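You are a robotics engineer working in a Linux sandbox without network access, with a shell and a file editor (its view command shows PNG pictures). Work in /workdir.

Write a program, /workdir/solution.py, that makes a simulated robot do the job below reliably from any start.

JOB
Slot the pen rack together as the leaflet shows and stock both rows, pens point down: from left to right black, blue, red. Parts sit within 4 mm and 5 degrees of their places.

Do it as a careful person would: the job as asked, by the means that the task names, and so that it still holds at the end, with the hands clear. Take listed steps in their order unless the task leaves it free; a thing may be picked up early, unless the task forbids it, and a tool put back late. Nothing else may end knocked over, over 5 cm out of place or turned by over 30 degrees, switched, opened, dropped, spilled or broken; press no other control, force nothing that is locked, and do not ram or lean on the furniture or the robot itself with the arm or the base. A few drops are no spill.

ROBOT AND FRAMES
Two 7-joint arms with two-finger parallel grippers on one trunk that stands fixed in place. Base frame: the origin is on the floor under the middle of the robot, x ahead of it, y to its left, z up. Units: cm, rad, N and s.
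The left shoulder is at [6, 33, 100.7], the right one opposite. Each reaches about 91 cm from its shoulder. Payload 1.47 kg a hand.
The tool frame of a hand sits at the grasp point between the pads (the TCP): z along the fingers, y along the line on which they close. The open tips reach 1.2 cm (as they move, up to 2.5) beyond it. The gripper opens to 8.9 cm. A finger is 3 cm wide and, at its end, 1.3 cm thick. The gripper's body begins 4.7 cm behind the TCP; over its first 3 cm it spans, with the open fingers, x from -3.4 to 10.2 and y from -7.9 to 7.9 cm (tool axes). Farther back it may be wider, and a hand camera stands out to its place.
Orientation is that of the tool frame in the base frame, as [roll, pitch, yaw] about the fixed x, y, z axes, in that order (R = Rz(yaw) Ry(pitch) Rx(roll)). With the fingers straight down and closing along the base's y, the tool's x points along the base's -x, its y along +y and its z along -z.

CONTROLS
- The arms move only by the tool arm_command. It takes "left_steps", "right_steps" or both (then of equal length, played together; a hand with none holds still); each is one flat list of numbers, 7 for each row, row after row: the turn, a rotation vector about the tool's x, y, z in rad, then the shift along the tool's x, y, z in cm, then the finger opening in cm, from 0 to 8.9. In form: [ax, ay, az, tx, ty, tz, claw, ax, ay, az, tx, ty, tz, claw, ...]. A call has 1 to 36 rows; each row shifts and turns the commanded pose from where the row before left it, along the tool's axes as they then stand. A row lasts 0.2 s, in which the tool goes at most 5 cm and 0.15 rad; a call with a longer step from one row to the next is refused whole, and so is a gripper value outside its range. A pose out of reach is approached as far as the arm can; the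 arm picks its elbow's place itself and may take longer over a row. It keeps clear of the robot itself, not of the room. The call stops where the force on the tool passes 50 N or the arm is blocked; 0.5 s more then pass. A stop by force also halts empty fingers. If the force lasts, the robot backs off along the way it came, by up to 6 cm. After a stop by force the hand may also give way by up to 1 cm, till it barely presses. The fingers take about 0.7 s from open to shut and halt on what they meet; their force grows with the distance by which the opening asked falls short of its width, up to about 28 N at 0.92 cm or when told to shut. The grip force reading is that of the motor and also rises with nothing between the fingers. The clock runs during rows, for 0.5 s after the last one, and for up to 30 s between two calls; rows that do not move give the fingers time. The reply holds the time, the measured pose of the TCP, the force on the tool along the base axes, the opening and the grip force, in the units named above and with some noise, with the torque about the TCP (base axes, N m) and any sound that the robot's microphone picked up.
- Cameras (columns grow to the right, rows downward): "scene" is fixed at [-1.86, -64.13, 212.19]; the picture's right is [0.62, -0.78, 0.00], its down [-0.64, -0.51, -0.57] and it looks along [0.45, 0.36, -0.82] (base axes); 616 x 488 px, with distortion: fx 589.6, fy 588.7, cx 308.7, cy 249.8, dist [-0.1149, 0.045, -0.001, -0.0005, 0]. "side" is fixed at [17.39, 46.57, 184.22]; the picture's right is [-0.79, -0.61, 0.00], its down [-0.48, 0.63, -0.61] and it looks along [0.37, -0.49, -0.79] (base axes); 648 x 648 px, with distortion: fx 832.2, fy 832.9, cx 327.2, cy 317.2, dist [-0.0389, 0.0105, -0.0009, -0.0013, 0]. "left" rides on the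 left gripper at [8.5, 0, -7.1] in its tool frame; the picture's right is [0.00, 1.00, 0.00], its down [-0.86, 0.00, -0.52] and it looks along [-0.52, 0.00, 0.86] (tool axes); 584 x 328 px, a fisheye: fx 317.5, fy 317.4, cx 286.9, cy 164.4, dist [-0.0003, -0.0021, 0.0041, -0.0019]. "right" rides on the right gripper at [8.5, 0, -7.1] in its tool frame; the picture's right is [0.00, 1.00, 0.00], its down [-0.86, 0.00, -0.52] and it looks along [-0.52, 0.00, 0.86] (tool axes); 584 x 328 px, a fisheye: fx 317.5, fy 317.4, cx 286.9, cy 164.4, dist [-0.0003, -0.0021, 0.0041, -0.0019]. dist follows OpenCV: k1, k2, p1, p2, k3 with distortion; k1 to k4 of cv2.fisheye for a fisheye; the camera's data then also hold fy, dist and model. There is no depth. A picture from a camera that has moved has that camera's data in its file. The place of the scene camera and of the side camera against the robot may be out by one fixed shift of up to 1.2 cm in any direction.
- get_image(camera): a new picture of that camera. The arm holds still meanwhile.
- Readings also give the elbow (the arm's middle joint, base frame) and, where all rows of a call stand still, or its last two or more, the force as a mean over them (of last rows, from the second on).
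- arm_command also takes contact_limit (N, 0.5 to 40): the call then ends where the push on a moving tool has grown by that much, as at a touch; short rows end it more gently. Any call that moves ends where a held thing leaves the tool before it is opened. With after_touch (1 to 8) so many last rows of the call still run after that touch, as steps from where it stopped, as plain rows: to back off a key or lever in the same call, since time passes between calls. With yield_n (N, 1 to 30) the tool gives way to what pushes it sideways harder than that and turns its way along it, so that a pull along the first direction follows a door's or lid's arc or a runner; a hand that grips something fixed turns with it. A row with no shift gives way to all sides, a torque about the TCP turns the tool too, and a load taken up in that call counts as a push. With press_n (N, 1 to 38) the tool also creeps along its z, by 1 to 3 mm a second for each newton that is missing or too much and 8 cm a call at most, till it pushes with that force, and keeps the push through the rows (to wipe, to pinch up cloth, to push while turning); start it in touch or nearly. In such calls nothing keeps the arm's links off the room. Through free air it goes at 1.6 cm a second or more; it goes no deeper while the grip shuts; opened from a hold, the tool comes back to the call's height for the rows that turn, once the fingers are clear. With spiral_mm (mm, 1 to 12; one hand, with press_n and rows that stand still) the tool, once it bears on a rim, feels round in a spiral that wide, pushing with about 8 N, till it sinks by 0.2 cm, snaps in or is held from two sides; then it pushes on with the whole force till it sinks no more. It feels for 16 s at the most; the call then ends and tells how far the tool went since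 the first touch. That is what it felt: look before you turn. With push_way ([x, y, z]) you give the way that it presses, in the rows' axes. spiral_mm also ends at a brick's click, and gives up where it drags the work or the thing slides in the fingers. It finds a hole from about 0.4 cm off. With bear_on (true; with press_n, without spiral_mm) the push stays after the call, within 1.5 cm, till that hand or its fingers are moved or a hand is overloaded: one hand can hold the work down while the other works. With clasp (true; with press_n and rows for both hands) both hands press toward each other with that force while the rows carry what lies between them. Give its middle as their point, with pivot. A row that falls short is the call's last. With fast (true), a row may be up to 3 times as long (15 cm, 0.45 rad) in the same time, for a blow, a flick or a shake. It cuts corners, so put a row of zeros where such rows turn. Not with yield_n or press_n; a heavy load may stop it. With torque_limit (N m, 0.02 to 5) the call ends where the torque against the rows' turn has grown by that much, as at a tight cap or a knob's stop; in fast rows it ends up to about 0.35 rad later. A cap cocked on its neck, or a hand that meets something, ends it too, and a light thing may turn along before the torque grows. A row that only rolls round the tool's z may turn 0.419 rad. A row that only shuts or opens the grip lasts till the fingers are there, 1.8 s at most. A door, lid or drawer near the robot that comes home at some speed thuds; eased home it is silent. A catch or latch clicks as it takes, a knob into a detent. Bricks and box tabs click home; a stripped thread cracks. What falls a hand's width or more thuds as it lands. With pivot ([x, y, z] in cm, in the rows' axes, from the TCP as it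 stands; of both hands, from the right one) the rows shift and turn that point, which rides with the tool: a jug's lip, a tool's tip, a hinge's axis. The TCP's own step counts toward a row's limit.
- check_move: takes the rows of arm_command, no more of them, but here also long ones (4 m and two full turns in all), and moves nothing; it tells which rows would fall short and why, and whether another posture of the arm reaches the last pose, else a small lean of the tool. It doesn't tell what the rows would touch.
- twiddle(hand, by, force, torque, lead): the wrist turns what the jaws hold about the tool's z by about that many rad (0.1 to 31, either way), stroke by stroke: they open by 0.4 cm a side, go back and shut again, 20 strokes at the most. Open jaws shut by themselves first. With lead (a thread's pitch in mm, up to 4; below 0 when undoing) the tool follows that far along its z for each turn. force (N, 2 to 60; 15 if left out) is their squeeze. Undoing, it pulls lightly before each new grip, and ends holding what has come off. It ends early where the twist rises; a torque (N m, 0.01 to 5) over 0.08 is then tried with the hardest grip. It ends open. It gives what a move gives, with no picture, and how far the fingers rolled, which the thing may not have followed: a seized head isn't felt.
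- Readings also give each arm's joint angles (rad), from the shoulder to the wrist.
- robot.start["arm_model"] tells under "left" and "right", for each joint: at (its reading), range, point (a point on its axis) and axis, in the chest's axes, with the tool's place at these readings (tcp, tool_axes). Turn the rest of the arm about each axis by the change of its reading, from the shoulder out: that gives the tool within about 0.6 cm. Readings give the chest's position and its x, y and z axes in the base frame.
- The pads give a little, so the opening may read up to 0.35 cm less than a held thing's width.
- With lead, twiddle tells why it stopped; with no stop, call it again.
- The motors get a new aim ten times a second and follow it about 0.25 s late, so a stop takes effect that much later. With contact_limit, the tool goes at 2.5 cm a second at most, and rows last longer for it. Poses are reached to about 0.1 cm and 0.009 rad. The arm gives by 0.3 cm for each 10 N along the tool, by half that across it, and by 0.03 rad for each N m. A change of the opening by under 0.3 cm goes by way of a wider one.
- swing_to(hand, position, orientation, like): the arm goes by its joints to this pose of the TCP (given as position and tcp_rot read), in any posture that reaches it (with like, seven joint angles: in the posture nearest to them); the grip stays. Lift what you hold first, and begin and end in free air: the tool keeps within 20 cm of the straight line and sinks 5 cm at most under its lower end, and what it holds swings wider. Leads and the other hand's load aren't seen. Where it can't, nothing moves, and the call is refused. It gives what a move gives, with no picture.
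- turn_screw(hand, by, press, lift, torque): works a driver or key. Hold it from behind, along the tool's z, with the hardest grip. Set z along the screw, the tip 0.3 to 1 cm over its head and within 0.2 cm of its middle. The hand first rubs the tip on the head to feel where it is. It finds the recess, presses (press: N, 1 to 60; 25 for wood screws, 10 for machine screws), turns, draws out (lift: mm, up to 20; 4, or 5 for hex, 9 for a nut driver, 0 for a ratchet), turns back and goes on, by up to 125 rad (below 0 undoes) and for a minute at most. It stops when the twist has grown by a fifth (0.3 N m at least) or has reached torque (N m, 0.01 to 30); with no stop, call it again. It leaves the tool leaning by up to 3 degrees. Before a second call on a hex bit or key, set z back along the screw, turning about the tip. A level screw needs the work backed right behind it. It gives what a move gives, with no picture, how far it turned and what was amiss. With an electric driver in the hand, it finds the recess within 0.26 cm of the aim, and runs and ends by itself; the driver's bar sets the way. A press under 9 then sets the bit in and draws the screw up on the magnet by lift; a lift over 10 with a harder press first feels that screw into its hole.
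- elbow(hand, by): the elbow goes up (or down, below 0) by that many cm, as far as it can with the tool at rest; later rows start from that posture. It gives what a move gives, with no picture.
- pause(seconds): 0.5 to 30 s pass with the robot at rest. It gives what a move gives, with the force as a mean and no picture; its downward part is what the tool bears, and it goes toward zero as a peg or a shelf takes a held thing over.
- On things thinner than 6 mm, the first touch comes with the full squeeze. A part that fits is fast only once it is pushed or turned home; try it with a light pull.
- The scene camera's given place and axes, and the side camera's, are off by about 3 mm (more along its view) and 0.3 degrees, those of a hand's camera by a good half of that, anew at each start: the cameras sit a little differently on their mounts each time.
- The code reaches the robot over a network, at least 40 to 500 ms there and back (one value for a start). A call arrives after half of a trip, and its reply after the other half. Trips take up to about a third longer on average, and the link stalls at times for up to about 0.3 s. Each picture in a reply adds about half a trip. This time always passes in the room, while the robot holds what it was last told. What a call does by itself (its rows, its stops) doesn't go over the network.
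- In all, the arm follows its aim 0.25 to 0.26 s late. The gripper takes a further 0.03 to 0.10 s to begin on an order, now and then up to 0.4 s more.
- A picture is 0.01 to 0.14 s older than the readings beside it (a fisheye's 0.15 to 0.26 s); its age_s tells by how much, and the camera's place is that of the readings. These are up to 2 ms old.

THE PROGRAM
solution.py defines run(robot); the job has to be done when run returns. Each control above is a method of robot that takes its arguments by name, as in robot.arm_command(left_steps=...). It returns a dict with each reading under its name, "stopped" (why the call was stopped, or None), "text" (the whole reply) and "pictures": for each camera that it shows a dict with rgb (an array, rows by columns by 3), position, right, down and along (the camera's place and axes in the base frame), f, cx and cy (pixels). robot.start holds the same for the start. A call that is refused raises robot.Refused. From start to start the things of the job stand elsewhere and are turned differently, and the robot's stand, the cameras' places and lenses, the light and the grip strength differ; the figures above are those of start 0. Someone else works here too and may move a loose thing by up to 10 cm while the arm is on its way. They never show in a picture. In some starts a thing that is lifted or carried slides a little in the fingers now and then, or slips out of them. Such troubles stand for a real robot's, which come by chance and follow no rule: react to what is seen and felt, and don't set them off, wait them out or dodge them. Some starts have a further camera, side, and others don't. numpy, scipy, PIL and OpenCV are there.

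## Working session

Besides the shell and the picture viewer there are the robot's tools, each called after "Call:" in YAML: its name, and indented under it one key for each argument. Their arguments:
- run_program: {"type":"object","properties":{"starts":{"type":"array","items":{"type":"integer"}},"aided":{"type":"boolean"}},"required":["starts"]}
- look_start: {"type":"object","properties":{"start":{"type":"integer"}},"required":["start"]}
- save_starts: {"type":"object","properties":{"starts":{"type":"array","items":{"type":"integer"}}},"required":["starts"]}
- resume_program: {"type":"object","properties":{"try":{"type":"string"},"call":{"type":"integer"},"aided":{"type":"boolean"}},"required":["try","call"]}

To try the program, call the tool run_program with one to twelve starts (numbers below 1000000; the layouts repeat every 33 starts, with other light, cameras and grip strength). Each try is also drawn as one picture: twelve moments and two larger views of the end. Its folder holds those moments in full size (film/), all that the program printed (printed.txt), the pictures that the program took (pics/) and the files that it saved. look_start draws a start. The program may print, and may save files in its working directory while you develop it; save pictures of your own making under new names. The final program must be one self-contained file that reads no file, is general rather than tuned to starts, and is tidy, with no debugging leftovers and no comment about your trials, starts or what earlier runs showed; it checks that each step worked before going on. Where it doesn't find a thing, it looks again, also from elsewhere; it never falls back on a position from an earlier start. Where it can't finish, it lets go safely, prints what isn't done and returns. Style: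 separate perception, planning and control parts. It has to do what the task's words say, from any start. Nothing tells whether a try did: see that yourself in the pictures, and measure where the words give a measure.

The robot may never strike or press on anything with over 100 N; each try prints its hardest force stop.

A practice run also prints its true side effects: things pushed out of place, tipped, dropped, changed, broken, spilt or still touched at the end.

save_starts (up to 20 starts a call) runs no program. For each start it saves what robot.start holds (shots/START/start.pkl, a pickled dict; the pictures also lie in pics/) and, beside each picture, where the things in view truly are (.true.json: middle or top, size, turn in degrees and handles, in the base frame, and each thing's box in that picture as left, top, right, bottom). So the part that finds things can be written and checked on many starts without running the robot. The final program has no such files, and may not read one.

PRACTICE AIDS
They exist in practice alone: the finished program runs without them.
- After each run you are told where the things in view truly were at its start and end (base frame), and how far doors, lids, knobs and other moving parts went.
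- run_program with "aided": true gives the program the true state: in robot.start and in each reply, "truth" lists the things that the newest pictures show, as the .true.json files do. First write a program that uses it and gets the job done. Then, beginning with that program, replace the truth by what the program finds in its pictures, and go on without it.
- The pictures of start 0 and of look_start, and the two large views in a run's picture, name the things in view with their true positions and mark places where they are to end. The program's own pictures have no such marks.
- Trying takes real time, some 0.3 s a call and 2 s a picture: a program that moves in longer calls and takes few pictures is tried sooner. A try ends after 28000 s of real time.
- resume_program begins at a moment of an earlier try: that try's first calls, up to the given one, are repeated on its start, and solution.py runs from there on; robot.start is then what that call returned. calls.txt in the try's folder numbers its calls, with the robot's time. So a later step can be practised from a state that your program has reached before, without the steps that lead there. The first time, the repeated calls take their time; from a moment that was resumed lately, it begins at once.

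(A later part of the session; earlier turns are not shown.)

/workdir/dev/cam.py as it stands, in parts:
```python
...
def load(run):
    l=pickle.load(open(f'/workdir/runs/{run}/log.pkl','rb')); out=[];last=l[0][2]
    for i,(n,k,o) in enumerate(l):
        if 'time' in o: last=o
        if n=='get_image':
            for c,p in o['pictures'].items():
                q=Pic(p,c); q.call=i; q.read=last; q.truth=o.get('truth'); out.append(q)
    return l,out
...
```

```bash
cd /workdir && cat src/46_grasp*; cat dev/build.py dev/tail.py dev/e_touch.py dev/rp.py
```

```text
# ======================================================================
# Planning: grasps
# ======================================================================

PAD = np.array(list(itertools.product(np.arange(-1.4, 1.5, 0.2), [0], np.arange(-0.6, 2.3, 0.2))))      # points between the pads
BRUSH = 0.4                                  # how far the hand's boxes, which are on the large side, may overlap a thing
RISE = {SIDE: 3.5, HEADER: 3.0, PLATE: 2.5, PEN: 6.0}        # the stroke that frees a part from its stand


class Grasp:
    """A tool pose in a thing's axes, the opening on the way in, the width held, and how awkward it is.

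    The pinch is the frame, in the tool's axes, about which the thing could swivel between the pads; its z runs down the thing.
    A regular grasp comes from the thing's top and can take it to its seat. A makeshift one comes
    from the direction given as its approach, and goes deeper than its pose where there is room.
    """

    def __init__(self, tool, opening, width, cost, pinch=(0, 0, 1.2), approach=None, deeper=0.0):
        self.tool, self.opening, self.width, self.cost, self.deeper = tool, opening, width, cost, deeper
        self.regular, self.approach = approach is None, Z if approach is None else approach
        self.pinch = shift(*pinch) @ spin(Y, heading(-tool[2, 2::-2]))

    def stroke(self, length):
        """Tool poses from the grasp back along its approach."""
        return np.array([moved(self.tool, far * self.approach) for far in np.linspace(0, length, 2 + int(length / 2.5))])

    def clears(self, shape):
        """Whether the open hand keeps off the thing itself."""
        hand = Boxes.joined([finger_boxes(self.opening), PALM.grown(0.35)]).placed(moved(self.tool, -self.deeper * self.approach))
        return shape.boxes.gaps(hand.frames, hand.halves).min() > 0.1


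def panel_grasps(shape, spots, azimuths, tilts, opening):
    """Pinches of an upright panel from above; broad, deep ones over its middle are best."""
    grasps = []
    for spot, azimuth, tilt in itertools.product(spots, azimuths, tilts):
        tool = hand_pose(spot, azimuth, tilt)
        touching = PAD[shape.boxes.holds(apply(tool, PAD))]
        if len(touching) > 40:
            pinch, higher = touching.mean(0), shape.boxes.holds(apply(tool, PAD) + SLIDE * Z)
            breadth, lever = np.linalg.norm(touching - pinch, axis=1).mean(), np.linalg.norm((apply(tool, pinch) - shape.middle)[:2])
            grasps.append(Grasp(tool, opening, SHEET, abs(tilt) / 80 + lever / 7 + 0.5 * (1 - len(touching) / len(PAD))
                                + max(0, 1.1 - breadth) + 0.6 * max(0, 0.6 - higher.mean()), pinch))
    return [grasp for grasp in grasps if grasp.clears(shape)]


def plate_grasps():
    """Pinches of a level plate with the lower corners of the fingertips, from hole to hole or from a hole to an end."""
    near, far, end = COLUMN_Y[0] - HOLE / 2, COLUMN_Y[0] + HOLE / 2, PLATE_LENGTH / 2
    spans = [(-near, near, 0.0), (HOLE / 2, near, 0.3), (far, end, 0.6), (HOLE / 2, end, 0.5)]
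    grasps = []
    for (low, high, cost), side, azimuth, tilt in itertools.product(spans, (1, -1), (0, 180), np.arange(17.5, 58, 2.5)):
        width, sine, cosine = high - low, math.sin(math.radians(tilt)), math.cos(math.radians(tilt))
        chord = min(HOLE - 0.16, 0.45 / (sine * cosine))             # of the corner, where it enters the hole
        corner = (shift(0, side * (low + high) / 2, SHEET / 2 - chord * sine * cosine) @ spin(Z, azimuth)
                  @ shift(chord * (sine * sine - 0.5), 0, 0) @ hand_pose((0, 0, 0), 0, tilt))
        tip = fingertip(width)
        grasps.append(Grasp(corner @ shift(1.5, 0, -tip), width + HOLE - FINGER, width, cost + abs(tilt - 32) / 50, (-1.3, 0, tip - 0.2)))
    return grasps


def rim_grasps(shape, plane):
    """Shallow pinches of a flat part from all round its rim; the y axis of the plane stands on its faces."""
    grasps, depths = [], np.arange(-14, 0, 0.2)
    for angle, aside in itertools.product(range(0, 360, 15), np.arange(-9, 9.1, 1.5)):
        lane = shift(*shape.middle) @ plane @ spin(Y, angle) @ shift(aside)
        touching = shape.boxes.holds(apply(lane, (PAD + depths[:, None, None] * Z).reshape(-1, 3))).reshape(len(depths), -1)
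        for first in np.flatnonzero(touching.sum(1) > 55)[:1]:
            tool, pinch = lane @ shift(0, 0, depths[first]), PAD[touching[first]].mean(0)
            cost = 0.2 + np.linalg.norm(apply(tool, pinch) - shape.middle) / 25
            grasps += [Grasp(tool @ spin(Z, roll), 1.7, SHEET, cost, apply(spin(Z, roll), pinch), -lane[:3, 2], 1.2) for roll in (0, 180)]
    return grasps


def edge_grasps(spots, bite):
    """Pinches across a lying thing with the very fingertips.

    Each spot is a frame on the face that lies up, with the jaws closing along its y, and the width and the cost there.
    """
    grasps = []
    for (spot, width, cost), azimuth, tilt, play in itertools.product(spots, (0, 180), (0, 15, -15, 30, -30, 45, -45, 55), (1.4, 0.7)):
        corner = np.array([-1.5 * np.sign(tilt), 0, fingertip(width)])
        tool = spot @ hand_pose((0, 0, -bite), azimuth, tilt) @ shift(*-corner)
        grasps.append(Grasp(tool, width + play, width, cost + abs(tilt) / 90 + (1.4 - play) / 3, corner - 0.2 * Z, spot[:3, 2], 0.9))
    return grasps


GRASPS = {
    SIDE: panel_grasps(SIDE, [(x, 0, z) for x in (0.4, 1.2, 2.2, 3.2, 4.2) for z in (8.3, 8.8, 9.3, 10.3, 11.0, 11.6, 12.4)],
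                       (0, 180), range(-35, 36, 5), 2.4),
    HEADER: panel_grasps(HEADER, [(0, y, z) for y in np.arange(-4.5, 4.6, 1.5) for z in (9.4, 10.3, 11.3, 12.4)],
                         (90, -90), range(-45, 46, 5), 6.0),
    PLATE: plate_grasps(),
    PEN: [Grasp(hand_pose((0, 0, z), 0, tilt) @ shift(0, 0, -1.3), 2.1, 1.1, abs(tilt - 10) / 100 + (z - 9.4) / 4)
          for z in (9.4, 10.3, 11.2, 12.2) for tilt in range(-40, 51, 5)],
}


@functools.cache
def makeshift_grasps(shape):
    """Grasps for a part that lies or leans where it fell."""
    if shape is PEN:
        spots = [(shift(0.5, 0, z) @ spin(Y, 90), 1.1, abs(z - 5) / 8) for z in (2.8, 4.0, 5.2, 6.5, 8.0, 9.5, 11.0, 12.3)]
        grasps = edge_grasps(spots, 0.7)
    elif shape is PLATE:
        spots = [(shift(0, y, SHEET / 2) @ spin(Z, 90), PLATE_WIDTH, 0.3 - abs(y) / 25) for y in np.arange(-7.2, 7.3, 1.8)]
        grasps = edge_grasps(spots, 0.3) + rim_grasps(shape, spin(X, 90))
    elif shape is SIDE:
        low, post = SHOULDER_Z[0], SIDE_LENGTH / 2 - RISER_X
        spans = [(ROW_X[0], (low + TAB_HEIGHT) / 2, 0, low + TAB_HEIGHT, 0.0), (-6.45, low / 2, 0, low, 0.3),
                 (RISER_X + post / 2, 11.6, 90, post, 0.4)]
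        spots = [(shift(x, 0, z) @ spin(X, face) @ shift(0, 0, SHEET / 2) @ spin(Z, azimuth), width, cost)
                 for x, z, azimuth, width, cost in spans for face in (90, -90)]
        grasps = edge_grasps(spots, 0.3) + rim_grasps(shape, np.eye(4))
    else:
        grasps = rim_grasps(shape, spin(Z, 90))
    return [grasp for grasp in grasps if grasp.clears(shape)]


def ways_to_take(part):
    """Turns of a part as it is gripped, each with its cost: a plate looks the same on both faces and a pen all round,
    though a fallen one is best pinched level, and the closing fingers stand the header up in its slot or lean it over."""
    if part.shape is HEADER and part.carrier is not None:
        straight = pose(part.frame[:3, :3].T @ upright(part.frame)[:3, :3])
        return [(straight @ spin(Y, lean), abs(lean) / 8) for lean in (0, -2, -4, 2, 4)]
    if part.shape is PLATE:
        return [(spin(Y, angle), 0.0) for angle in (0, 180)]
    turns = [spin(Z, angle) for angle in SPINS[part.shape]]
    return [(turn, 6 * abs((part.frame @ turn)[2, 1]) * (part.astray and part.shape is PEN)) for turn in turns]


def with_spins(shape, frames):
    return np.array([frame @ spin(Z, angle) for frame in frames for angle in SPINS[shape]])


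def rate_strokes(hand, grasps, frames, length, obstacles, lift=None):
    """How well each grasp suits each of the frames, all along its approach and after a lift: grasps by frames.

    As a last resort the hand may brush against things, but the fingertips must stay above the table.
    """
    ratings = np.zeros((len(grasps), len(frames)))
    for opening in {grasp.opening for grasp in grasps}:
        chosen = [index for index, grasp in enumerate(grasps) if grasp.opening == opening]
        tools = np.array([frames[:, None] @ grasps[index].stroke(length) for index in chosen])
        if lift is not None:
            tools = np.concatenate([tools, shift(*lift / 2) @ tools[:, :, :1], shift(*lift) @ tools[:, :, :1]], 2)
        room, posture = Body(hand.shoulder, opening).assess(tools, obstacles)
        upward = tools.reshape(-1, 4, 4)[:, 2]
        tips = upward @ (0, 0, fingertip(opening), 1) - abs(upward) @ (1.5, opening / 2 + FINGER, 0, 0)
        merit = np.minimum(room, 1.2) + posture.ease + np.where(room < 0.05, 4 * room - 2.5, 0)
        ratings[chosen] = np.where((room > -BRUSH) & (tips > TABLE_Z - 0.2), merit, -np.inf).reshape(tools.shape[:3]).min(2)
        for failure in hand.failures:
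            ratings[chosen] -= np.maximum(1 - np.linalg.norm((tools[:, :, 0] - failure) * [2, 2, 2, 0.4], axis=(2, 3)) / 2, 0)
    return ratings


def way_out(part, obstacles):
    """The shift by which a fallen part comes free most easily."""
    ways = np.vstack([Z, part.frame[:3, :3].T, -part.frame[:3, :3].T, unit(RANDOM.normal(size=(60, 3)) + Z)])
    ways, boxes = ways[ways[:, 2] > 0], part.boxes
    frames = np.array([[shift(*far * way) @ boxes.frames for far in (0.5, 1, 2, 3, 4.5)] for way in ways])
    return 4.5 * ways[(np.minimum(obstacles.gaps(frames, boxes.halves).min(2), 0.3).mean(1) + 0.3 * ways[:, 2]).argmax()]


class Transfer:
    """A hand that is to take a part, its grasp, the index of the way to take it, how good all that is, and the lift if it is not plain."""

    def __init__(self, hand, part, grasp, way, rating, lift=None):
        self.hand, self.part, self.grasp, self.way, self.rating, self.lift = hand, part, grasp, way, rating, lift

    @property
    def frame(self):
        """The part's pose as it is gripped, by where it is now known to be."""
        return self.part.frame @ ways_to_take(self.part)[self.way][0]

    @property
    def tool(self):
        return self.frame @ self.grasp.tool

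    @property
    def approach(self):
        return self.frame[:3, :3] @ self.grasp.approach


def plan_transfer(hand, part, goals, drop, obstacles):
    """How a hand best takes a part with a regular grasp to one of some goals, which lie at the foot of upright strokes."""
    grasps, (turns, costs), goals = GRASPS[part.shape], zip(*ways_to_take(part)), with_spins(part.shape, goals)
    taking = (rate_strokes(hand, grasps, part.frame @ turns, RISE[part.shape], obstacles) - costs) / 2 - [[grasp.cost] for grasp in grasps]
    chosen = np.argsort(-taking.max(1))[:max(1, min(np.isfinite(taking).any(1).sum(), 5000 // len(goals)))]
    placing = rate_strokes(hand, [grasps[index] for index in chosen], goals, drop, obstacles) / 2
    ratings = (taking[chosen, :, None] + placing[:, None] - angles_between(part.frame @ turns, goals) / 600).max(2)
    best, way = np.unravel_index(ratings.argmax(), ratings.shape)
    return Transfer(hand, part, grasps[chosen[best]], way, ratings.max())


def plan_rescue(hand, part, obstacles):
    """How a hand best gets hold of a fallen part in any way at all, for the other hand to take it over."""
    grasps, (turns, costs) = makeshift_grasps(part.shape) + GRASPS[part.shape], zip(*ways_to_take(part))
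    lift = way_out(part, obstacles) if part.astray else RISE[part.shape] * part.frame[:3, 2]
    ratings = (rate_strokes(hand, grasps, part.frame @ turns, RISE[part.shape], obstacles, lift=lift) - costs) / 2 - [[grasp.cost] for grasp in grasps]
    best, way = np.unravel_index(ratings.argmax(), ratings.shape)
    return Transfer(hand, part, grasps[best], way, ratings.max() - 0.7, lift)


def best_goal(hand, goals, costs, drop, obstacles):
    """Of some poses for the part that a hand holds, the one that it reaches best, or None."""
    part, goals = hand.load, with_spins(hand.load.shape, goals)
    held = Grasp(inverse(hand.load_in_tool), part.grasp.opening, part.grasp.width, 0.0)
    ratings = (rate_strokes(hand, [held], goals, drop, obstacles)[0] - np.repeat(costs, len(SPINS[part.shape]))
               - angles_between(part.frame[None], goals)[0] / 300)
    return goals[ratings.argmax()] if ratings.max() > -np.inf else None


def second_grasps(giver, goals, drop, obstacles):
    """Transfers, best first, by which the other hand could take a part out of the giver's hand as far as both hands go."""
    part, taker, rise = giver.load, giver.other, RISE[giver.load.shape]
    turns, regular, makeshift = np.array([turn for turn, _ in ways_to_take(part)]), GRASPS[part.shape], makeshift_grasps(part.shape)
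    fingers = Body(giver.shoulder, part.grasp.opening).hand.placed(inverse(giver.load_in_tool))
    holding = Boxes.joined(fingers.placed(shift(*far * part.grasp.approach)) for far in (0, rise / 2, rise))
    placing = rate_strokes(taker, regular, with_spins(part.shape, goals[:12]), drop, obstacles).max(1) / 2
    transfers = []
    for grasp, use in zip(regular + makeshift, np.concatenate([np.maximum(placing, -1.2), np.full(len(makeshift), -1.0)])):
        hand = Body(taker.shoulder, grasp.opening).hand
        rooms = holding.gaps((turns[:, None] @ grasp.stroke(rise))[:, :, None] @ hand.frames, hand.halves).min((1, 2))
        transfers += [Transfer(taker, part, grasp, way, use - grasp.cost + min(room, 2.5) / 3) for way, room in enumerate(rooms) if room > 0.8]
    return sorted(transfers, key=lambda transfer: -transfer.rating)


def plan_handover(giver, goals, drop, obstacles, risk):
    """The pose at which a hand best holds its part out, and the transfer by which the other one takes it there."""
    part, taker, rise, size = giver.load, giver.other, RISE[giver.load.shape], 6000
    rotations = Rotation.from_quat(RANDOM.normal(size=(size, 4))).as_matrix()
    centres = RANDOM.uniform((54, -22, 82), (80, 26, 104), (size, 3))
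    frames = frames_from(rotations[..., 0], rotations[..., 2], centres) @ shift(*-part.shape.middle)
    tools = frames[:, None] @ Grasp(inverse(giver.load_in_tool), 0, 0, 0, approach=part.grasp.approach).stroke(rise)
    room, posture = giver.body().assess(tools, obstacles, 1.5)
    merits = np.where(room > 2.5, posture.ease - 0.1 * abs(posture.twist), -np.inf).reshape(tools.shape[:2]).min(1)
    merits -= risk(centres) / 20 + angles_between(giver.aim[None], tools[:, 0])[0] / 300
    frames, tools, merits = (values[np.isfinite(merits)] for values in (frames, tools, merits))
    options = []
    for transfer in second_grasps(giver, goals, drop, obstacles)[:300:5] if len(frames) else ():
        strokes = (frames @ ways_to_take(part)[transfer.way][0])[:, None] @ transfer.grasp.stroke(rise)
        room, posture = Body(taker.shoulder, transfer.grasp.opening).assess(strokes, obstacles, 1.5)
        totals = merits + np.where(room > 2.0, posture.ease - 0.1 * abs(posture.twist), -np.inf).reshape(strokes.shape[:2]).min(1)
        options += [(transfer.rating + totals[index] / 2, tools[index, 0], strokes[index], transfer) for index in np.argsort(-totals)[:8]]
    for merit, tool, stroke, transfer in sorted(options, key=lambda option: -option[0]):
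        arm = Body(giver.shoulder, giver.gap).boxes(tool, giver.shoulder + Z)
        if merit > -np.inf and Body(taker.shoulder, transfer.grasp.opening).assess(stroke, arm)[0].min() > 0.8:
            return tool, transfer
    raise Blocked(f"the hands cannot pass the {part.name} between them")


def plan_rest(hand, places, obstacles):
    """The tool pose at which a hand's load lies as low as it can on one of some places of the table."""
    load, rotations = hand.load.shape, Rotation.from_quat(RANDOM.normal(size=(3000, 4))).as_matrix()
    frames = np.array([pose(rotation) @ shift(*-load.middle) for rotation in rotations])
    heights = np.array([-load.boxes.placed(frame).lowest for frame in frames])
    frames[:, :3, 3] += RANDOM.choice(places, len(frames))[:, :3, 3] * [1, 1, 0] + np.outer(TABLE_Z + heights, Z)
    tools = frames @ inverse(hand.load_in_tool)
    return tools[np.where(hand.body().assess(tools, obstacles)[0] > 0.03, heights, np.inf).argmin()]


def plan_nudge(hands, home, side, obstacles):
    """The hand that best sets its shut fingers against one edge of the header at home, and its pose there."""
    edge = (0, side * (HEADER_LENGTH / 2 + FINGER), HEADER_HEIGHT - 1.2)
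    nudges = [Grasp(hand_pose(edge, azimuth, tilt) @ shift(0, 0, -1.5), 0.0, 0.0, 0.0, approach=side * Y)
              for azimuth in (0, 180) for tilt in range(-40, 41, 5)]
    ratings = np.array([rate_strokes(hand, nudges, home[None], RISE[HEADER], obstacles)[:, 0] for hand in hands])
    hand, best = np.unravel_index(ratings.argmax(), ratings.shape)
    return hands[hand], home @ nudges[best].tool


def line_up(home, ends, targets, lead):
    """The pose nearest to home that points a part's ends at the targets, with the leading end right on its own."""
    swing = np.cross(unit(home[:3, :3] @ (ends[0] - ends[-1])), unit(targets[0] - targets[-1]))
    frame = pose(turn(swing)) @ home
    return moved(frame, targets[lead] - apply(frame, ends[lead]))


"""build.py [exp.py] [--replay RUN CALL] [--final]"""
import sys,glob
a=sys.argv[1:]; src=''.join(open(f).read() for f in sorted(glob.glob('/workdir/src/*.py')))
if '--final' in a: open('/workdir/solution.py','w').write(src.rstrip()+'\n'); sys.exit()
rep=()
if '--replay' in a: i=a.index('--replay'); rep=(f'/workdir/runs/{a[i+1]}/log.pkl',int(a[i+2])); a=a[:i]+a[i+3:]
out='/workdir/solution.py'
if '--out' in a: i=a.index('--out'); out=a[i+1]; a=a[:i]+a[i+2:]
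open(out,'w').write(src+''.join(open(f).read()+'\n' for f in a)+f'REPLAY={rep!r}\n'+open('/workdir/dev/tail.py').read())
# ---------------------------------------------------------------- development harness
import pickle, time, sys, traceback, os
np.set_printoptions(precision=2, suppress=True, linewidth=170)
class EndOfLog(BaseException): pass
CPU_CAP=globals().get('CPU_CAP',750); CPU0=[0]
class Recorder:
    def __init__(s, robot, replay=None, upto=0):
        s.robot=robot; s.Refused=robot.Refused if robot else type('Refused',(Exception,),{})
        s.old=pickle.load(open(replay,'rb'))[:upto+1] if replay else []
        s.start=s.old[0][2] if s.old else robot.start
        s.log=[('start',{},s.start)]; s.time=0; s.truth=s.start.get('truth')
    def __getattr__(s,n):
        def f(**k):
            i=len(s.log)
            if s.robot is not None and time.process_time()-CPU0[0]>CPU_CAP: raise EndOfLog('cpu cap')
            if i<len(s.old):
                m,k0,o=s.old[i]
                if m!=n or k0.keys()!=k.keys(): raise EndOfLog(f'replay differs at {i}: {m} {list(k0)} vs {n} {list(k)}')
                if 'refused' in o: s.log.append((n,k,o)); raise s.Refused(o['refused'])
            else:
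                if s.robot is None: raise EndOfLog('end')
                try: o=getattr(s.robot,n)(**k)
                except s.Refused as e:
                    s.log.append((n,k,{'refused':str(e)})); raise
            s.log.append((n,k,o)); s.time=o.get('time',s.time)
            if 'truth' in o: s.truth=o['truth']
            return o
        return f
REC=None
NOTES=None
def note(*a):
    print(f'[{len(REC.log)-1} {REC.time:.0f}s]',*a,file=NOTES or sys.stdout,flush=True)
def rpy(F): return np.r_[F[:3,3],Rotation.from_matrix(F[:3,:3]).as_euler('xyz',degrees=True)]
def tw(F): t=as_twist(F); return np.r_[t[:3],np.degrees(t[3:])]
def extra(o): return ' | '.join(l for l in o['text'].split('\n') if not l.startswith(('left_','right_','time','chest','left joints','right joints')))[:400]
_call=Hand.call
def call(self,control,**k):
    o=_call(self,control,**k); opts={a:b for a,b in k.items() if not a.endswith('_steps') and control=='arm_command'}
    if opts or o.get('stopped') or extra(o) or VERBOSE: note(self.name[0],control[:5],opts,self.tool[:3,3],'F',self.force,'gap',self.gap,extra(o))
    return o
Hand.call=call
_view_init=View.__init__
def view_init(s,camera,given,blocked,rgb=None):
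    _view_init(s,camera,given,blocked,rgb); s.rgb=rgb
    if rgb is not None and SEARCHING: SEARCHING[-1].append((s.camera,s.given,s.blocked,rgb))
SEARCHING=[]
View.__init__=view_init
def plain_scene(S):
    def t(x): return dict(name=x.name,frame=x.frame.copy(),carrier=x.carrier and x.carrier.name,place=x.place,colour=x.colour,astray=x.astray,seat=x.seat and x.seat.name)
    return dict(things=[t(x) for x in S.things],gone=[t(x) for x in S.gone],inland=S.inland)
_search=Eyes.search
def search(E,kind,views):
    d=dict(kind=(NAMES[kind[0]],kind[1]),before=plain_scene(E.scene),first=len(views)); r=None; SEARCHING.append([(v.camera,v.given,v.blocked,v.rgb) for v in views])
    try:
        r=_search(E,kind,views); return r
    finally:
        views=SEARCHING.pop()
        d.update(result=r,after=plain_scene(E.scene),truths={i:o['truth'] for i,(_,_,o) in list(enumerate(REC.log))[-150:] if 'truth' in o and o.get('pictures')},
          start={h.name:{k:v for k,v in REC.start['pictures'][h.name].items() if k!='truth'} for h in E.hands},cams={h.name:(h.camera.error,h.camera.gains) for h in E.hands},
          views=[(next(h.name for h in E.hands if h.camera is c),g,b.frames,b.halves,cv2.imencode('.png',np.asarray(rgb,np.uint8))[1]) for c,g,b,rgb in views])
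        pickle.dump(d,open(os.path.join(os.environ.get('DUMP','.'),f'search_{len(REC.log)-1:04d}.pkl'),'wb'))
Eyes.search=search
VERBOSE=False
_run=globals().get('main_run') or run
def run(robot,replay=REPLAY):
    global REC,NOTES
    if robot: NOTES=open('notes.txt','w')
    REC=Recorder(robot,*replay); t=CPU0[0]=time.process_time()
    try: _run(REC)
    except EndOfLog as e: print('ENDOFLOG',e)
    except Exception: traceback.print_exc(file=NOTES or sys.stdout); print(traceback.format_exc()[-300:])
    finally:
        note('cpu',round(time.process_time()-t),'rss',__import__('resource').getrusage(0).ru_maxrss//1024)
        if robot: pickle.dump(REC.log,open('log.pkl','wb'))

def main_run(robot):
    import re
    J=Job(robot); S=J.scene; m=re.search(r'start(\d+)',os.getcwd()); n=int(m.group(1)) if m else int(abs(robot.start['left_position'][0])*100)
    note('variant',n%3)
    if n%3==1:
        leans=S.leans; S.leans=lambda p: (slant(p.frame[:3,2])>3.6 and p.seat not in J.touched_up) or leans(p) if p.shape is PEN else leans(p)
    if n%3==0:
        fill=J.fill; done=[]
        def fill2(hand,seat,goal):
            fill(hand,seat,goal)
            if len(S.carried_by(S.base))==(8,11)[n%2] and not done:
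                done.append(1); header=S.part_in(STEPS[2][0]); home=S.home(header.seat); side=(1,-1)[n//6%2]
                h,tool=plan_nudge(J.arms.hands,home,side,S.obstacles(header)); b=moved(tool,3*side*home[:3,1])
                J.arms.park(h.other); h.grip(0.); J.arms.travel(h,b); h.feel(moved(tool,-1.1*side*home[:3,1]),limit=1.5,step=.05); h.go(b,step=.5)
                S.measure_rack(J.eyes.look_around([h],[S.part_in(s) for s in STEPS[1]])); note('SHEARED',side,S.shear)
        J.fill=fill2
    J.work()
"""rp(run,call): replay a try with its own solution.py; returns its globals (G['JOB'] is the job)."""
import os
def rp(run,call):
    s=open(f'/workdir/runs/{run}/solution.py').read(); os.environ['DUMP']='/tmp'
    s=s[:s.index("REPLAY=()")]+f"REPLAY=('/workdir/runs/{run}/log.pkl',{call})\n"+open('/workdir/dev/tail.py').read()
    G={'__name__':'x'}; exec(compile(s,'s','exec'),G); G['NOTES']=open(os.devnull,'w'); ji=G['Job'].__init__
    def init(j,r): G['JOB']=j; ji(j,r)
    G['Job'].__init__=init; G['run'](None,G['REPLAY']); return G
```

```bash
cd /workdir && ls runs | tail -50 | tr '\n' ' '; cat dev/shear.py dev/shear2.py dev/endstate.py; python3 dev/endstate.py 'runs/02[4567]*' 2>&1 | tail -60
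```

```text
024_start2 024_start3 024_start4 024_start5 025_start21 025_start22 025_start25 025_start27 025_start30 025_start32 025_start36 025_start41 025_start42 025_start45 025_start47 025_start48 026_start50 026_start51 026_start52 026_start53 026_start55 026_start56 026_start57 026_start58 026_start59 026_start60 026_start61 026_start62 027_start63 027_start64 027_start65 027_start66 027_start67 027_start68 027_start69 027_start70 027_start71 027_start72 h25_start21 h25_start22 h25_start25 h25_start27 h25_start30 h25_start32 h25_start36 h25_start41 h25_start42 h25_start45 h25_start47 h25_start48 """shear.py RUNGLOB: y offset of the back plate / header against the base (truth), at each SEATED note and at the end"""
import pickle,glob,sys,re,numpy as np,gc
for d in sorted(sum((glob.glob('/workdir/runs/'+g) for g in sys.argv[1:]),[])):
    try: L=pickle.load(open(d+'/log.pkl','rb'))
    except Exception: continue
    marks=[(int(l[1:].split()[0]),l.split('SEATED')[1].strip()) for l in open(d+'/notes.txt') if 'SEATED' in l]
    st={};out=[];seq=[]
    for i,(n,k,o) in enumerate(L):
        if not o.get('pictures'): continue
        T=o.get('truth',[])
        for t in T:
            if t['name']=='pen rack base': st['b']=t
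        if 'b' not in st: continue
        b=st['b']; a=np.radians(b['yaw']+90); R=np.array([[np.cos(a),-np.sin(a)],[np.sin(a),np.cos(a)]])
        r={}
        for t in T:
            p=(np.array(t['centre'][:2])-b['centre'][:2])@R; z=t['centre'][2]
            if t['name']=='hole plate' and abs(z-83.65)<.2 and abs(p[0]-1.65)<.6 and abs(p[1])<1.5: r['p']=p
            if t['name']=='hole plate' and abs(z-80.23)<.2 and abs(p[0]+3.95)<.6 and abs(p[1])<1.5: r['f']=p
            if t['name']=='header panel' and abs(z-89.05)<.2 and abs(p[0]-5)<.9 and abs(p[1])<1.5: r['h']=p
        seq.append((i,r))
    def at(c,key):
        v=[r[key] for i,r in seq if i>c and key in r][:1]
        return v[0] if v else [np.nan]*2
    last=lambda key:([r[key] for i,r in seq if key in r] or [[np.nan]*2])[-1]
    print(d.split('/')[-1],' '.join(f"{n.split()[0][:2]}{'P' if 'pen' in n else ''}:{at(c,'p')[1]:+.1f}" for c,n in marks if 'side' not in n and 'front hole' not in n),'| end plate',np.round(last('p'),2),'hdr',np.round(last('h'),2))
    del L; gc.collect()
"""shear2.py RUN: changes of the true shear, with the notes around them"""
import pickle,glob,sys,re,numpy as np,gc
for run in sys.argv[1:]:
    d='/workdir/runs/'+run; L=pickle.load(open(d+'/log.pkl','rb')); b=None; last=0; out=[]; pi=0
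    for i,(n,k,o) in enumerate(L):
        if not o.get('pictures'): continue
        T=o.get('truth',[]); b=next((t for t in T if t['name']=='pen rack base'),b)
        if b is None: continue
        a=np.radians(b['yaw']+90); R=np.array([[np.cos(a),-np.sin(a)],[np.sin(a),np.cos(a)]])
        for t in T:
            p=(np.array(t['centre'][:2])-b['centre'][:2])@R
            if t['name']=='hole plate' and abs(t['centre'][2]-83.65)<.2 and abs(p[0]-1.65)<.6 and abs(p[1])<1.5:
                if abs(p[1]-last)>.2: out.append(f'{pi}..{i}:{p[1]:+.1f}'); last=p[1]
                pi=i
    print(run,*out); del L
"""endstate.py RUNGLOB: last true offsets of the pens against their seats"""
import pickle,glob,sys,re,numpy as np,gc
A=[]
for d in sorted(sum((glob.glob('/workdir/runs/'+g) for g in sys.argv[1:]),[])):
    try: L=pickle.load(open(d+'/log.pkl','rb'))
    except Exception: continue
    b=None; P={}
    for n,k,o in L:
        if not o.get('pictures'): continue
        T=o.get('truth',[])
        b=next((t for t in T if t['name']=='pen rack base'),b)
        if b is None: continue
        a=np.radians(b['yaw']+90); R=np.array([[np.cos(a),-np.sin(a)],[np.sin(a),np.cos(a)]])
        for t in T:
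            if t['name']!='click pen': continue
            p=(np.array(t['centre'][:2])-b['centre'][:2])@R
            for x,z in ((1.65,85.5),(-3.95,82.1)):
                for y in (3.6,0,-3.6):
                    if abs(t['centre'][2]-z)<.3 and np.hypot(p[0]-x,p[1]-y)<1.7: P[x,y]=(np.hypot(p[0]-x,p[1]-y),t['tilt'])
    if P: print(d.split('/')[-1],' '.join(f'{o:.2f}/{t}' for o,t in P.values())); A+=P.values()
    del L; gc.collect()
A=np.array(A); print(len(A),'offset>0.4',(A[:,0]>.4).mean(),'tilt>5',(A[:,1]>5).mean(),np.percentile(A,[50,90,99],0))
Traceback (most recent call last):
  File "/workdir/dev/endstate.py", line 22, in <module>
    A=np.array(A); print(len(A),'offset>0.4',(A[:,0]>.4).mean(),'tilt>5',(A[:,1]>5).mean(),np.percentile(A,[50,90,99],0))
                                              ~^^^^^
IndexError: too many indices for array: array is 1-dimensional, but 2 were indexed
```

```bash
cd /workdir && ls runs/027_start63 runs/026_start50; du -sh runs; df -h /workdir /tmp; python3 dev/shear.py '025*' '026*' '027*' 2>&1 | tail -40;  python3 dev/endstate.py '025*' '026*' '027*'
```

```text
runs/026_start50:
calls.txt
film
film.png
log.pkl
notes.txt
pics
printed.txt
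solution.py

runs/027_start63:
calls.txt
film
film.png
log.pkl
notes.txt
pics
printed.txt
search_0645.pkl
search_0713.pkl
search_0800.pkl
search_0869.pkl
solution.py
6.4G	runs
Filesystem      Size  Used Avail Use% Mounted on
/dev/vda        252G  8.1G   74G  10% /
/dev/vda        252G  8.1G   74G  10% /
025_start21 ba:+0.0 he:+0.0 blP:+0.0 blP:+0.0 reP:+0.0 reP:+0.0 blP:+0.0 blP:+0.0 | end plate [1.7 0. ] hdr [5.1 0. ]
025_start22 ba:+0.0 he:+0.0 blP:+0.0 blP:+0.0 reP:+0.0 reP:+0.0 blP:+0.0 blP:+0.0 | end plate [1.7 0. ] hdr [5.1 0. ]
025_start25 ba:+0.0 he:+0.0 blP:+0.0 blP:+0.0 reP:+0.0 reP:+0.0 blP:+0.0 blP:+0.0 | end plate [1.6 0. ] hdr [5. 0.]
025_start27 ba:+0.0 he:+0.0 blP:+0.0 blP:+0.0 reP:+0.0 blP:+0.0 blP:+0.1 reP:+0.1 | end plate [1.7 0.1] hdr [5.1 0. ]
025_start30  | end plate [nan nan] hdr [nan nan]
025_start32 ba:+0.1 he:+0.1 blP:+0.0 blP:+0.0 reP:+0.0 reP:+0.0 blP:-0.1 blP:-0.1 | end plate [ 1.6 -0.1] hdr [ 5.  -0.1]
025_start36 ba:+0.1 he:+0.0 blP:+0.0 blP:+0.0 reP:+0.0 reP:+0.0 blP:+0.0 blP:+0.0 | end plate [1.6 0. ] hdr [5. 0.]
025_start41 ba:+0.0 he:+0.0 blP:+0.0 blP:+0.0 reP:+0.0 blP:+0.0 blP:+0.0 | end plate [1.6 0. ] hdr [ 5.  -0.1]
025_start42 ba:-0.1 he:+0.0 reP:+0.0 blP:+0.0 blP:+0.0 blP:+0.0 blP:+0.0 reP:+0.0 | end plate [1.8 0. ] hdr [ 5.1 -0.1]
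025_start45 ba:+0.0 he:+0.0 blP:+0.0 blP:+0.0 reP:+0.0 reP:-0.1 blP:-0.1 blP:-0.1 | end plate [ 1.6 -0.1] hdr [5. 0.]
025_start47 ba:-0.1 he:+0.0 blP:+0.0 blP:+0.0 reP:+0.0 reP:+0.0 blP:+0.0 blP:+0.0 | end plate [1.6 0. ] hdr [5. 0.]
025_start48 ba:+0.1 he:+0.0 blP:+0.0 blP:+0.0 reP:+0.0 reP:+0.0 blP:+0.0 blP:+0.0 | end plate [1.7 0. ] hdr [5.1 0. ]
026_start50 ba:-0.1 he:+0.0 blP:+0.0 blP:-0.1 reP:-0.1 reP:-0.1 blP:-0.1 blP:-0.1 | end plate [ 1.7 -0.1] hdr [ 5.1 -0.1]
026_start51 ba:+0.0 he:+0.0 reP:+0.0 blP:-0.1 blP:+0.0 blP:+0.0 blP:+0.0 reP:+0.0 | end plate [1.7  0.03] hdr [ 5.   -0.01]
026_start52 ba:+0.0 he:+0.0 blP:+0.0 blP:+0.0 reP:+0.0 blP:+0.0 reP:-0.6 blP:-0.6 reP:+0.0 | end plate [1.6 0. ] hdr [5.1 0.1]
026_start56 ba:-0.1 he:+0.0 reP:+0.0 blP:+0.0 blP:+0.1 blP:+0.1 blP:+0.1 reP:+0.1 | end plate [1.8 0.1] hdr [5.1 0. ]
026_start60 ba:+0.0 he:+0.0 blP:+0.0 blP:-0.1 reP:+0.0 blP:+0.0 blP:+0.0 reP:+0.0 | end plate [1.8 0. ] hdr [5.2 0. ]
026_start62 ba:+0.0 he:+0.0 reP:+0.0 blP:+0.0 blP:+0.0 blP:+0.0 blP:+0.0 reP:+0.0 | end plate [1.5 0. ] hdr [5. 0.]
027_start63 ba:+0.0 he:+0.0 blP:+0.0 blP:+0.0 reP:+0.0 reP:+0.0 blP:+0.0 blP:+0.0 | end plate [1.6 0. ] hdr [5. 0.]
027_start64 ba:+0.6 he:+0.0 blP:+0.0 blP:+0.0 reP:+0.0 reP:+0.0 blP:+0.0 blP:+0.0 | end plate [1.6 0. ] hdr [5. 0.]
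027_start65 ba:+0.0 he:+0.0 blP:+0.0 blP:+0.0 reP:+0.0 reP:+0.0 blP:+0.5 blP:+0.6 | end plate [1.7 0.6] hdr [5.1 0.5]
027_start66 ba:-0.1 he:+0.0 blP:+0.0 blP:+0.0 reP:+0.0 reP:+0.0 blP:+0.0 blP:+0.0 | end plate [1.6 0. ] hdr [ 5.  -0.1]
027_start67 ba:-0.1 he:-0.1 blP:-0.1 blP:-0.1 reP:-0.1 reP:-0.1 blP:-0.1 blP:-0.1 | end plate [ 1.5 -0.1] hdr [5. 0.]
027_start68 ba:+0.0 he:+0.0 blP:-0.1 blP:+0.0 reP:+0.0 reP:+0.0 blP:+0.0 blP:+0.0 | end plate [1.5 0. ] hdr [4.9 0. ]
027_start69 ba:+0.0 he:+0.0 blP:-0.1 blP:-0.1 reP:+0.0 reP:+0.0 blP:+0.0 blP:+0.0 blP:-0.6 blP:-0.1 | end plate [ 1.6 -0.5] hdr [ 5.1 -0.5]
027_start70 ba:+0.0 he:+0.0 blP:+0.0 blP:+0.0 reP:+0.0 reP:+0.0 blP:+0.0 blP:+0.0 blP:+0.5 | end plate [1.7 0. ] hdr [5.1 0.1]
027_start71 ba:-0.1 he:+0.0 blP:+0.0 blP:+0.0 reP:+0.0 blP:+0.0 blP:+0.0 reP:+0.0 | end plate [ 1.7 -0.1] hdr [5.1 0. ]
027_start72 ba:+0.0 | end plate [1.7 0. ] hdr [nan nan]
025_start21 0.53/5 0.49/6 0.25/0 0.25/0 0.54/4 0.53/3
025_start22 0.60/5 0.27/0 0.34/4 0.21/4 0.32/3 0.60/4
025_start25 0.25/0 0.46/4 0.27/0 0.40/4 0.15/0 0.32/3
025_start27 0.43/4 0.43/3 0.60/6 0.32/3 0.40/5 0.25/1
025_start32 0.54/5 0.43/3 0.39/5 0.53/3 0.43/3 0.54/4
025_start36 0.18/3 0.46/4 0.35/3 0.40/4 0.46/4 0.27/3
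025_start41 0.27/7 0.49/4 0.40/3 0.46/2 0.05/1
025_start42 0.60/4 0.60/5 0.32/4 0.21/3 0.25/0 0.39/3
025_start45 0.68/9 0.05/0 0.18/0 0.55/9 0.25/4 0.25/4
025_start47 0.43/3 0.11/0 0.49/4 0.59/4 0.53/4 0.46/4
025_start48 0.43/4 0.46/3 0.34/5 0.34/1 0.36/2 0.46/4
026_start50 0.34/4 0.43/4 0.30/3 0.35/0 0.25/0 0.18/3
026_start51 0.33/3 0.48/6 0.45/1 0.50/3 0.23/2 0.33/2
026_start52 0.60/8 0.56/7 0.32/6 0.50/6 0.61/6 0.39/4
026_start56 0.68/7 0.39/6 0.49/2 0.32/4 0.60/4 0.32/2
026_start60 0.59/4 0.60/6 0.55/4 0.27/0 0.39/3 0.18/2
026_start62 0.47/3 0.39/5 0.30/0 0.60/4 0.36/3 0.32/0
027_start63 0.36/0 0.56/8 0.18/0 0.32/3 0.11/0 0.15/0
027_start64 0.54/3 0.47/8 0.46/3 0.47/4 0.45/3 0.39/3
027_start65 1.21/14 0.91/9 1.19/10 0.65/9 0.36/4 0.60/6
027_start66 0.53/4 0.54/4 0.39/4 0.43/4 0.11/0 0.32/0
027_start67 0.18/0 0.47/3 0.25/3 0.32/3 0.53/3 0.30/3
027_start68 0.63/5 0.46/4 0.39/3 0.39/4 0.40/5 0.27/2
027_start69 0.21/0 0.97/15 1.15/14 1.01/13 0.27/4 0.84/10
027_start70 0.54/9 0.61/10 0.63/9 0.74/8 0.61/6 0.63/3
027_start71 0.49/3 0.15/0 0.40/4 0.34/3 0.60/4 0.56/4
155 offset>0.4 0.5419354838709678 tilt>5 0.1935483870967742 [[ 0.42720019  4.        ]
 [ 0.61032778  8.        ]
 [ 1.17004716 14.        ]]
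```

```bash
cd /workdir && ls shots/0/pics; python3 - <<'E'
import json
d=json.load(open('shots/0/pics/000_side.true.json'))
print(type(d))
for t in (d if isinstance(d,list) else d.get('things',d)): print(t)
E
grep -n "" runs/027_start65/notes.txt | sed -n '/\[4[2-5][0-9] /p' | cut -c1-220
```

```text
000_left.json
000_left.png
000_left.true.json
000_right.json
000_right.png
000_right.true.json
000_scene.json
000_scene.png
000_scene.true.json
000_side.json
000_side.png
000_side.true.json
<class 'dict'>
{'name': 'side panel', 'centre': [63.3, 18.5, 80.8], 'size': [0.5, 12.9, 12.4], 'yaw': -18.0, 'tilt': 0, 'foot_top_z': [74.6, 87.0], 'box': [129, 471, 227, 536]}
{'name': 'hole plate', 'centre': [78.7, -13.7, 75.4], 'size': [16.6, 3.8, 0.5], 'yaw': -98.0, 'tilt': 0, 'foot_top_z': [75.2, 75.7], 'box': [207, 280, 297, 350]}
{'name': 'side panel', 'centre': [67.6, 17.2, 80.8], 'size': [0.5, 12.9, 12.4], 'yaw': 162.0, 'tilt': 0, 'foot_top_z': [74.6, 87.0], 'box': [124, 421, 210, 511]}
{'name': 'hole plate', 'centre': [84.8, -14.5, 75.4], 'size': [16.6, 3.8, 0.5], 'yaw': -98.0, 'tilt': 0, 'foot_top_z': [75.2, 75.7], 'box': [183, 260, 272, 328]}
{'name': 'header panel', 'centre': [72.2, 15.7, 80.8], 'size': [17.6, 0.5, 12.5], 'yaw': -108.0, 'tilt': 3, 'foot_top_z': [74.6, 87.1], 'box': [80, 387, 210, 496]}
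{'name': 'click pen', 'centre': [61.3, -31.6, 81.7], 'size': [1.3, 1.1, 14.2], 'yaw': -59.0, 'tilt': 0, 'foot_top_z': [74.6, 88.8], 'box': [399, 241, 410, 286]}
{'name': 'click pen', 'centre': [63.5, -35.1, 81.7], 'size': [1.3, 1.1, 14.2], 'yaw': 11.0, 'tilt': 0, 'foot_top_z': [74.6, 88.8], 'box': [401, 222, 411, 266]}
{'name': 'click pen', 'centre': [65.6, -38.6, 81.7], 'size': [1.3, 1.1, 14.2], 'yaw': 81.0, 'tilt': 0, 'foot_top_z': [74.6, 88.8], 'box': [404, 204, 412, 229]}
{'name': 'click pen', 'centre': [65.2, -29.0, 81.7], 'size': [1.3, 1.1, 14.2], 'yaw': 151.0, 'tilt': 0, 'foot_top_z': [74.6, 88.8], 'box': [370, 239, 379, 284]}
{'name': 'click pen', 'centre': [67.4, -32.7, 81.7], 'size': [1.3, 1.1, 14.2], 'yaw': -139.0, 'tilt': 0, 'foot_top_z': [74.6, 88.8], 'box': [373, 219, 382, 263]}
{'name': 'click pen', 'centre': [69.7, -36.4, 81.7], 'size': [1.3, 1.1, 14.2], 'yaw': -69.0, 'tilt': 0, 'foot_top_z': [74.6, 88.8], 'box': [376, 201, 383, 247]}
{'name': 'arm sleeve pack', 'centre': [38.0, 60.0, 98.1], 'size': [14.1, 23.3, 2.2], 'yaw': -6.0, 'tilt': 0, 'foot_top_z': [97.0, 99.2]}
{'name': 'arm sleeve pack', 'centre': [22.0, 60.0, 98.1], 'size': [14.0, 23.2, 2.2], 'yaw': -1.0, 'tilt': 0, 'foot_top_z': [97.0, 99.2]}
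{'name': 'date bag', 'centre': [36.0, 60.6, 65.4], 'size': [22.9, 24.4, 4.8], 'yaw': 3.0, 'tilt': 0, 'foot_top_z': [63.0, 67.8]}
604:[422 769s] trim [ 0.05  0.   -0.06] [-0.14 -0.02  0.22]
605:[422 769s] r travel 2 [  54.11  -32.75   91.13 -179.97  -19.88   89.32] q [ 0.02  0.13 -0.16  2.07  0.43  1.03 -1.94]
606:[423 769s] measure pen block [ 55.39 -27.64  73.98  -0.    -0.    14.01] d [ 0.01 -0.02 -0.   -0.01 -0.   -0.1 ] 327 397 0.81 last 156 188
607:[423 769s] measure pen [ 54.08 -32.34  74.58  -0.09   0.08  14.01] d [ 0.01 -0.02  0.01 -0.11  0.03 -0.  ] 126 160 0.76 last 65 80
608:[424 771s] trim [ 0.01  0.   -0.02] [-0.01 -0.02 -0.19]
609:[425 775s] r arm_c {'contact_limit': 3.0} [ 54.06 -32.78  85.2 ] F [-0.5 -0.4 -0.2] gap 2.13 
610:[425 775s] at [-0.02 -0.02 -0.   -0.08 -0.01  0.17] False
611:[426 776s] gripped 1.03 [-0.2 -0.3 -0.6] [-0.03 -0.02 -0.03 -0.12 -0.01  0.28]
612:[429 787s] trim [ 0.13 -0.04 -0.03] [-0.03 -0.05 -0.02]
613:[429 787s] r travel 3 [ 56.9   -7.66  94.85 179.98 -20.11 -59.93] q [ 0.39  0.37  0.24  1.65 -0.47  1.21  1.85]
614:[432 792s] trim [-0.12  0.01 -0.06] [ 0.1   0.1  -0.15]
615:[432 792s] l travel 1 [  50.89    9.62   95.59 -143.58   30.54  135.5 ] q [0.15 0.14 0.02 2.06 0.9  1.15 1.88]
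616:[433 792s] measure base [60.96 -7.99 74.01 -0.04  0.    0.09] d [-0.01  0.05  0.05  0.05 -0.01  0.01] 936 1378 0.68 last 449 638
617:[433 792s] measure hole plate [56.99 -8.05 80.33 -0.09 -0.31  0.07] d [-0.03 -0.04  0.03 -0.06  0.48 -0.15] 208 238 0.86 last 124 135
618:[433 792s] measure hole plate [62.57 -8.   83.7   0.04 -0.81  0.17] d [-0.02 -0.02  0.01 -0.17 -0.91  0.12] 230 250 0.9 last 97 107
619:[433 792s] measure side panel [60.93 -1.43 74.59  0.12 -0.02 -0.06] d [ 0.03 -0.   -0.07  0.2   0.08  0.15] 47 71 0.62 last 33 52
620:[433 792s] measure side panel [ 60.96 -14.6   74.6    0.16  -0.02   0.02] d [ 0.03 -0.05 -0.05 -0.04 -0.05 -0.05] 59 82 0.68 last 13 14
621:[433 792s] measure pen [ 57.09  -7.91  84.26  -0.17   0.87 -59.96] d [-0.18  0.07  0.07 -0.09  1.    0.  ] 39 64 0.57 last 39 64
622:[436 795s] measure base [60.95 -7.99 74.   -0.03 -0.01  0.12] d [-0.    0.   -0.01  0.01 -0.01  0.03] 870 1314 0.66 last 449 629
623:[436 795s] measure hole plate [56.99 -8.05 80.3  -0.04  0.29  0.1 ] d [ 0.    0.   -0.01  0.03  0.61  0.  ] 190 222 0.84 last 112 125
624:[436 795s] measure hole plate [62.59 -8.   83.68  0.02 -0.11 -0.04] d [ 0.02  0.   -0.01 -0.03  0.72 -0.24] 187 201 0.91 last 101 109
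625:[436 795s] measure side panel [60.92 -1.44 74.6  -0.06 -0.01 -0.23] d [ 0.   -0.01  0.02 -0.19  0.03 -0.2 ] 45 71 0.59 last 30 53
626:[436 795s] measure side panel [ 61.   -14.64  74.59  -0.08   0.04  -0.13] d [ 0.03 -0.05 -0.   -0.25  0.08 -0.17] 65 79 0.77 last 12 13
627:[436 795s] measure pen [ 56.93  -8.02  81.73  -0.02   0.11 -60.02] d [-0.02 -0.04  0.03  0.15  0.04 -0.  ] 38 48 0.72 last 38 48
628:[436 795s] depths [-2.73]
629:[437 798s] trim [-0.01 -0.01  0.05] [ 0.11  0.09 -0.03]
630:[438 800s] trim [-0.01 -0.02 -0.04] [ 0.11  0.09 -0.03]
631:[439 801s] trim [-0.01 -0.02 -0.03] [ 0.11  0.09 -0.03]
632:[440 807s] r arm_c {'contact_limit': 2.0} [56.82 -7.76 88.91] F [-0.4  0.7  0.1] gap 1.03 
633:[440 807s] peck 0 0 [ 0.07 -0.08 -0.63] [-0.4  0.7  0.1]
634:[442 807s] measure base [60.96 -8.01 74.   -0.04 -0.02  0.19] d [ 0.01 -0.01 -0.   -0.01 -0.01  0.07] 661 1125 0.58 last 406 593
635:[442 807s] measure hole plate [57.   -8.13 80.29 -0.02  0.22  0.18] d [-0.   -0.05 -0.01  0.03 -0.06  0.01] 168 205 0.8 last 101 122
636:[442 807s] measure hole plate [62.6  -8.03 83.67  0.02 -0.01 -0.07] d [ 0.01 -0.02 -0.01  0.01  0.1  -0.1 ] 171 181 0.92 last 99 107
637:[442 807s] measure side panel [60.92 -1.44 74.6   0.08 -0.02 -0.2 ] d [-0.01  0.02 -0.    0.15 -0.01 -0.03] 31 55 0.52 last 29 53
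638:[442 807s] measure side panel [ 61.02 -14.67  74.6    0.01   0.12  -0.08] d [ 0.01 -0.02  0.02  0.09  0.08 -0.02] 55 69 0.74 last 11 13
639:[442 807s] measure pen [ 57.35  -8.75  78.04   0.39   1.19 -60.01] d [ 0.68 -0.06 -0.33  0.41  1.08 -0.1 ] 68 110 0.59 last 31 41
640:[442 807s] depths [0.95]
641:[443 814s] r arm_c {'contact_limit': 2.5} [56.5  -6.86 86.24] F [ 0.1  0.1 -0.8] gap 1.03 
642:[444 817s] r arm_c {'contact_limit': 2.5} [56.51 -6.88 85.58] F [ 0.6 -0.1  0.6] gap 1.03 stopped in row 9 (right hand): the force on the tool changed by as much as was asked; the commanded pose now lies on the row's
643:[444 817s] home 2.5 [ 0.17  0.01 -0.25 -0.08 -0.26 -0.22] [ 0.6 -0.1  0.6]
644:[447 823s] SEATED blue pen of the front row
645:[449 823s] measure base [60.94 -8.01 74.02 -0.02  0.01  0.19] d [-0.02  0.    0.02  0.02  0.03 -0.  ] 546 1309 0.42 last 181 648
646:[449 823s] measure pen [57.09 -7.86 74.82  0.51 -0.48  0.19] d [-0.01  0.3   0.07  0.81 -0.4   0.22] 75 128 0.56 last 33 67
647:[449 823s] HOME blue pen of the front row True [ 0.08  0.16 -0.18] [ 0.55 -0.46  0.  ]
648:[451 834s] trim [ 0.03 -0.01  0.1 ] [ 0.09 -0.   -0.23]
649:[451 834s] l travel 1 [  41.03   41.99  111.1  -179.91    0.     -0.23] q [ 0.   -0.39 -0.2   2.   -0.07  1.52 -0.18]
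650:[451 834s] pick pen right 1.11 [ -0.75   0.    10.46 180.   -35.     0.  ] 1.1 True None
651:[453 838s] trim [ 0.1  -0.12  0.12] [0.1  0.11 0.14]
652:[453 838s] r travel 2 [  48.95  -25.03   92.1  -165.81  -11.46  -76.38] q [ 0.21 -0.2   0.04  2.48 -0.32  0.64  1.79]
653:[454 838s] measure pen block [ 55.42 -27.63  73.99  -0.     0.01  14.07] d [0.02 0.01 0.   0.   0.01 0.07] 161 189 0.83 last 161 189
654:[454 838s] measure pen [ 53.09 -28.2   74.56   0.07  -0.13  14.07] d [ 0.17  0.15 -0.1   0.3  -0.38 -0.  ] 64 79 0.76 last 64 79
655:[457 842s] trim [ 0.01 -0.05  0.02] [-0.15 -0.22 -0.17]
656:[457 842s] r travel 2 [  52.89  -27.56   91.05 -179.62  -35.12  -76.32] q [ 0.22  0.13  0.15  2.12 -0.72  1.1   2.11]
657:[458 842s] measure pen block [ 55.4  -27.64  73.99  -0.     0.    13.95] d [-0.02 -0.01  0.01 -0.   -0.01 -0.12] 249 279 0.88 last 82 92
658:[458 842s] measure pen [ 53.09 -28.2   74.59   0.17  -0.16  13.95] d [ 0.01  0.01  0.02  0.1  -0.02 -0.  ] 94 116 0.78 last 29 36
659:[459 844s] trim [ 0.02 -0.03  0.02] [-0.25 -0.22 -0.06]
```

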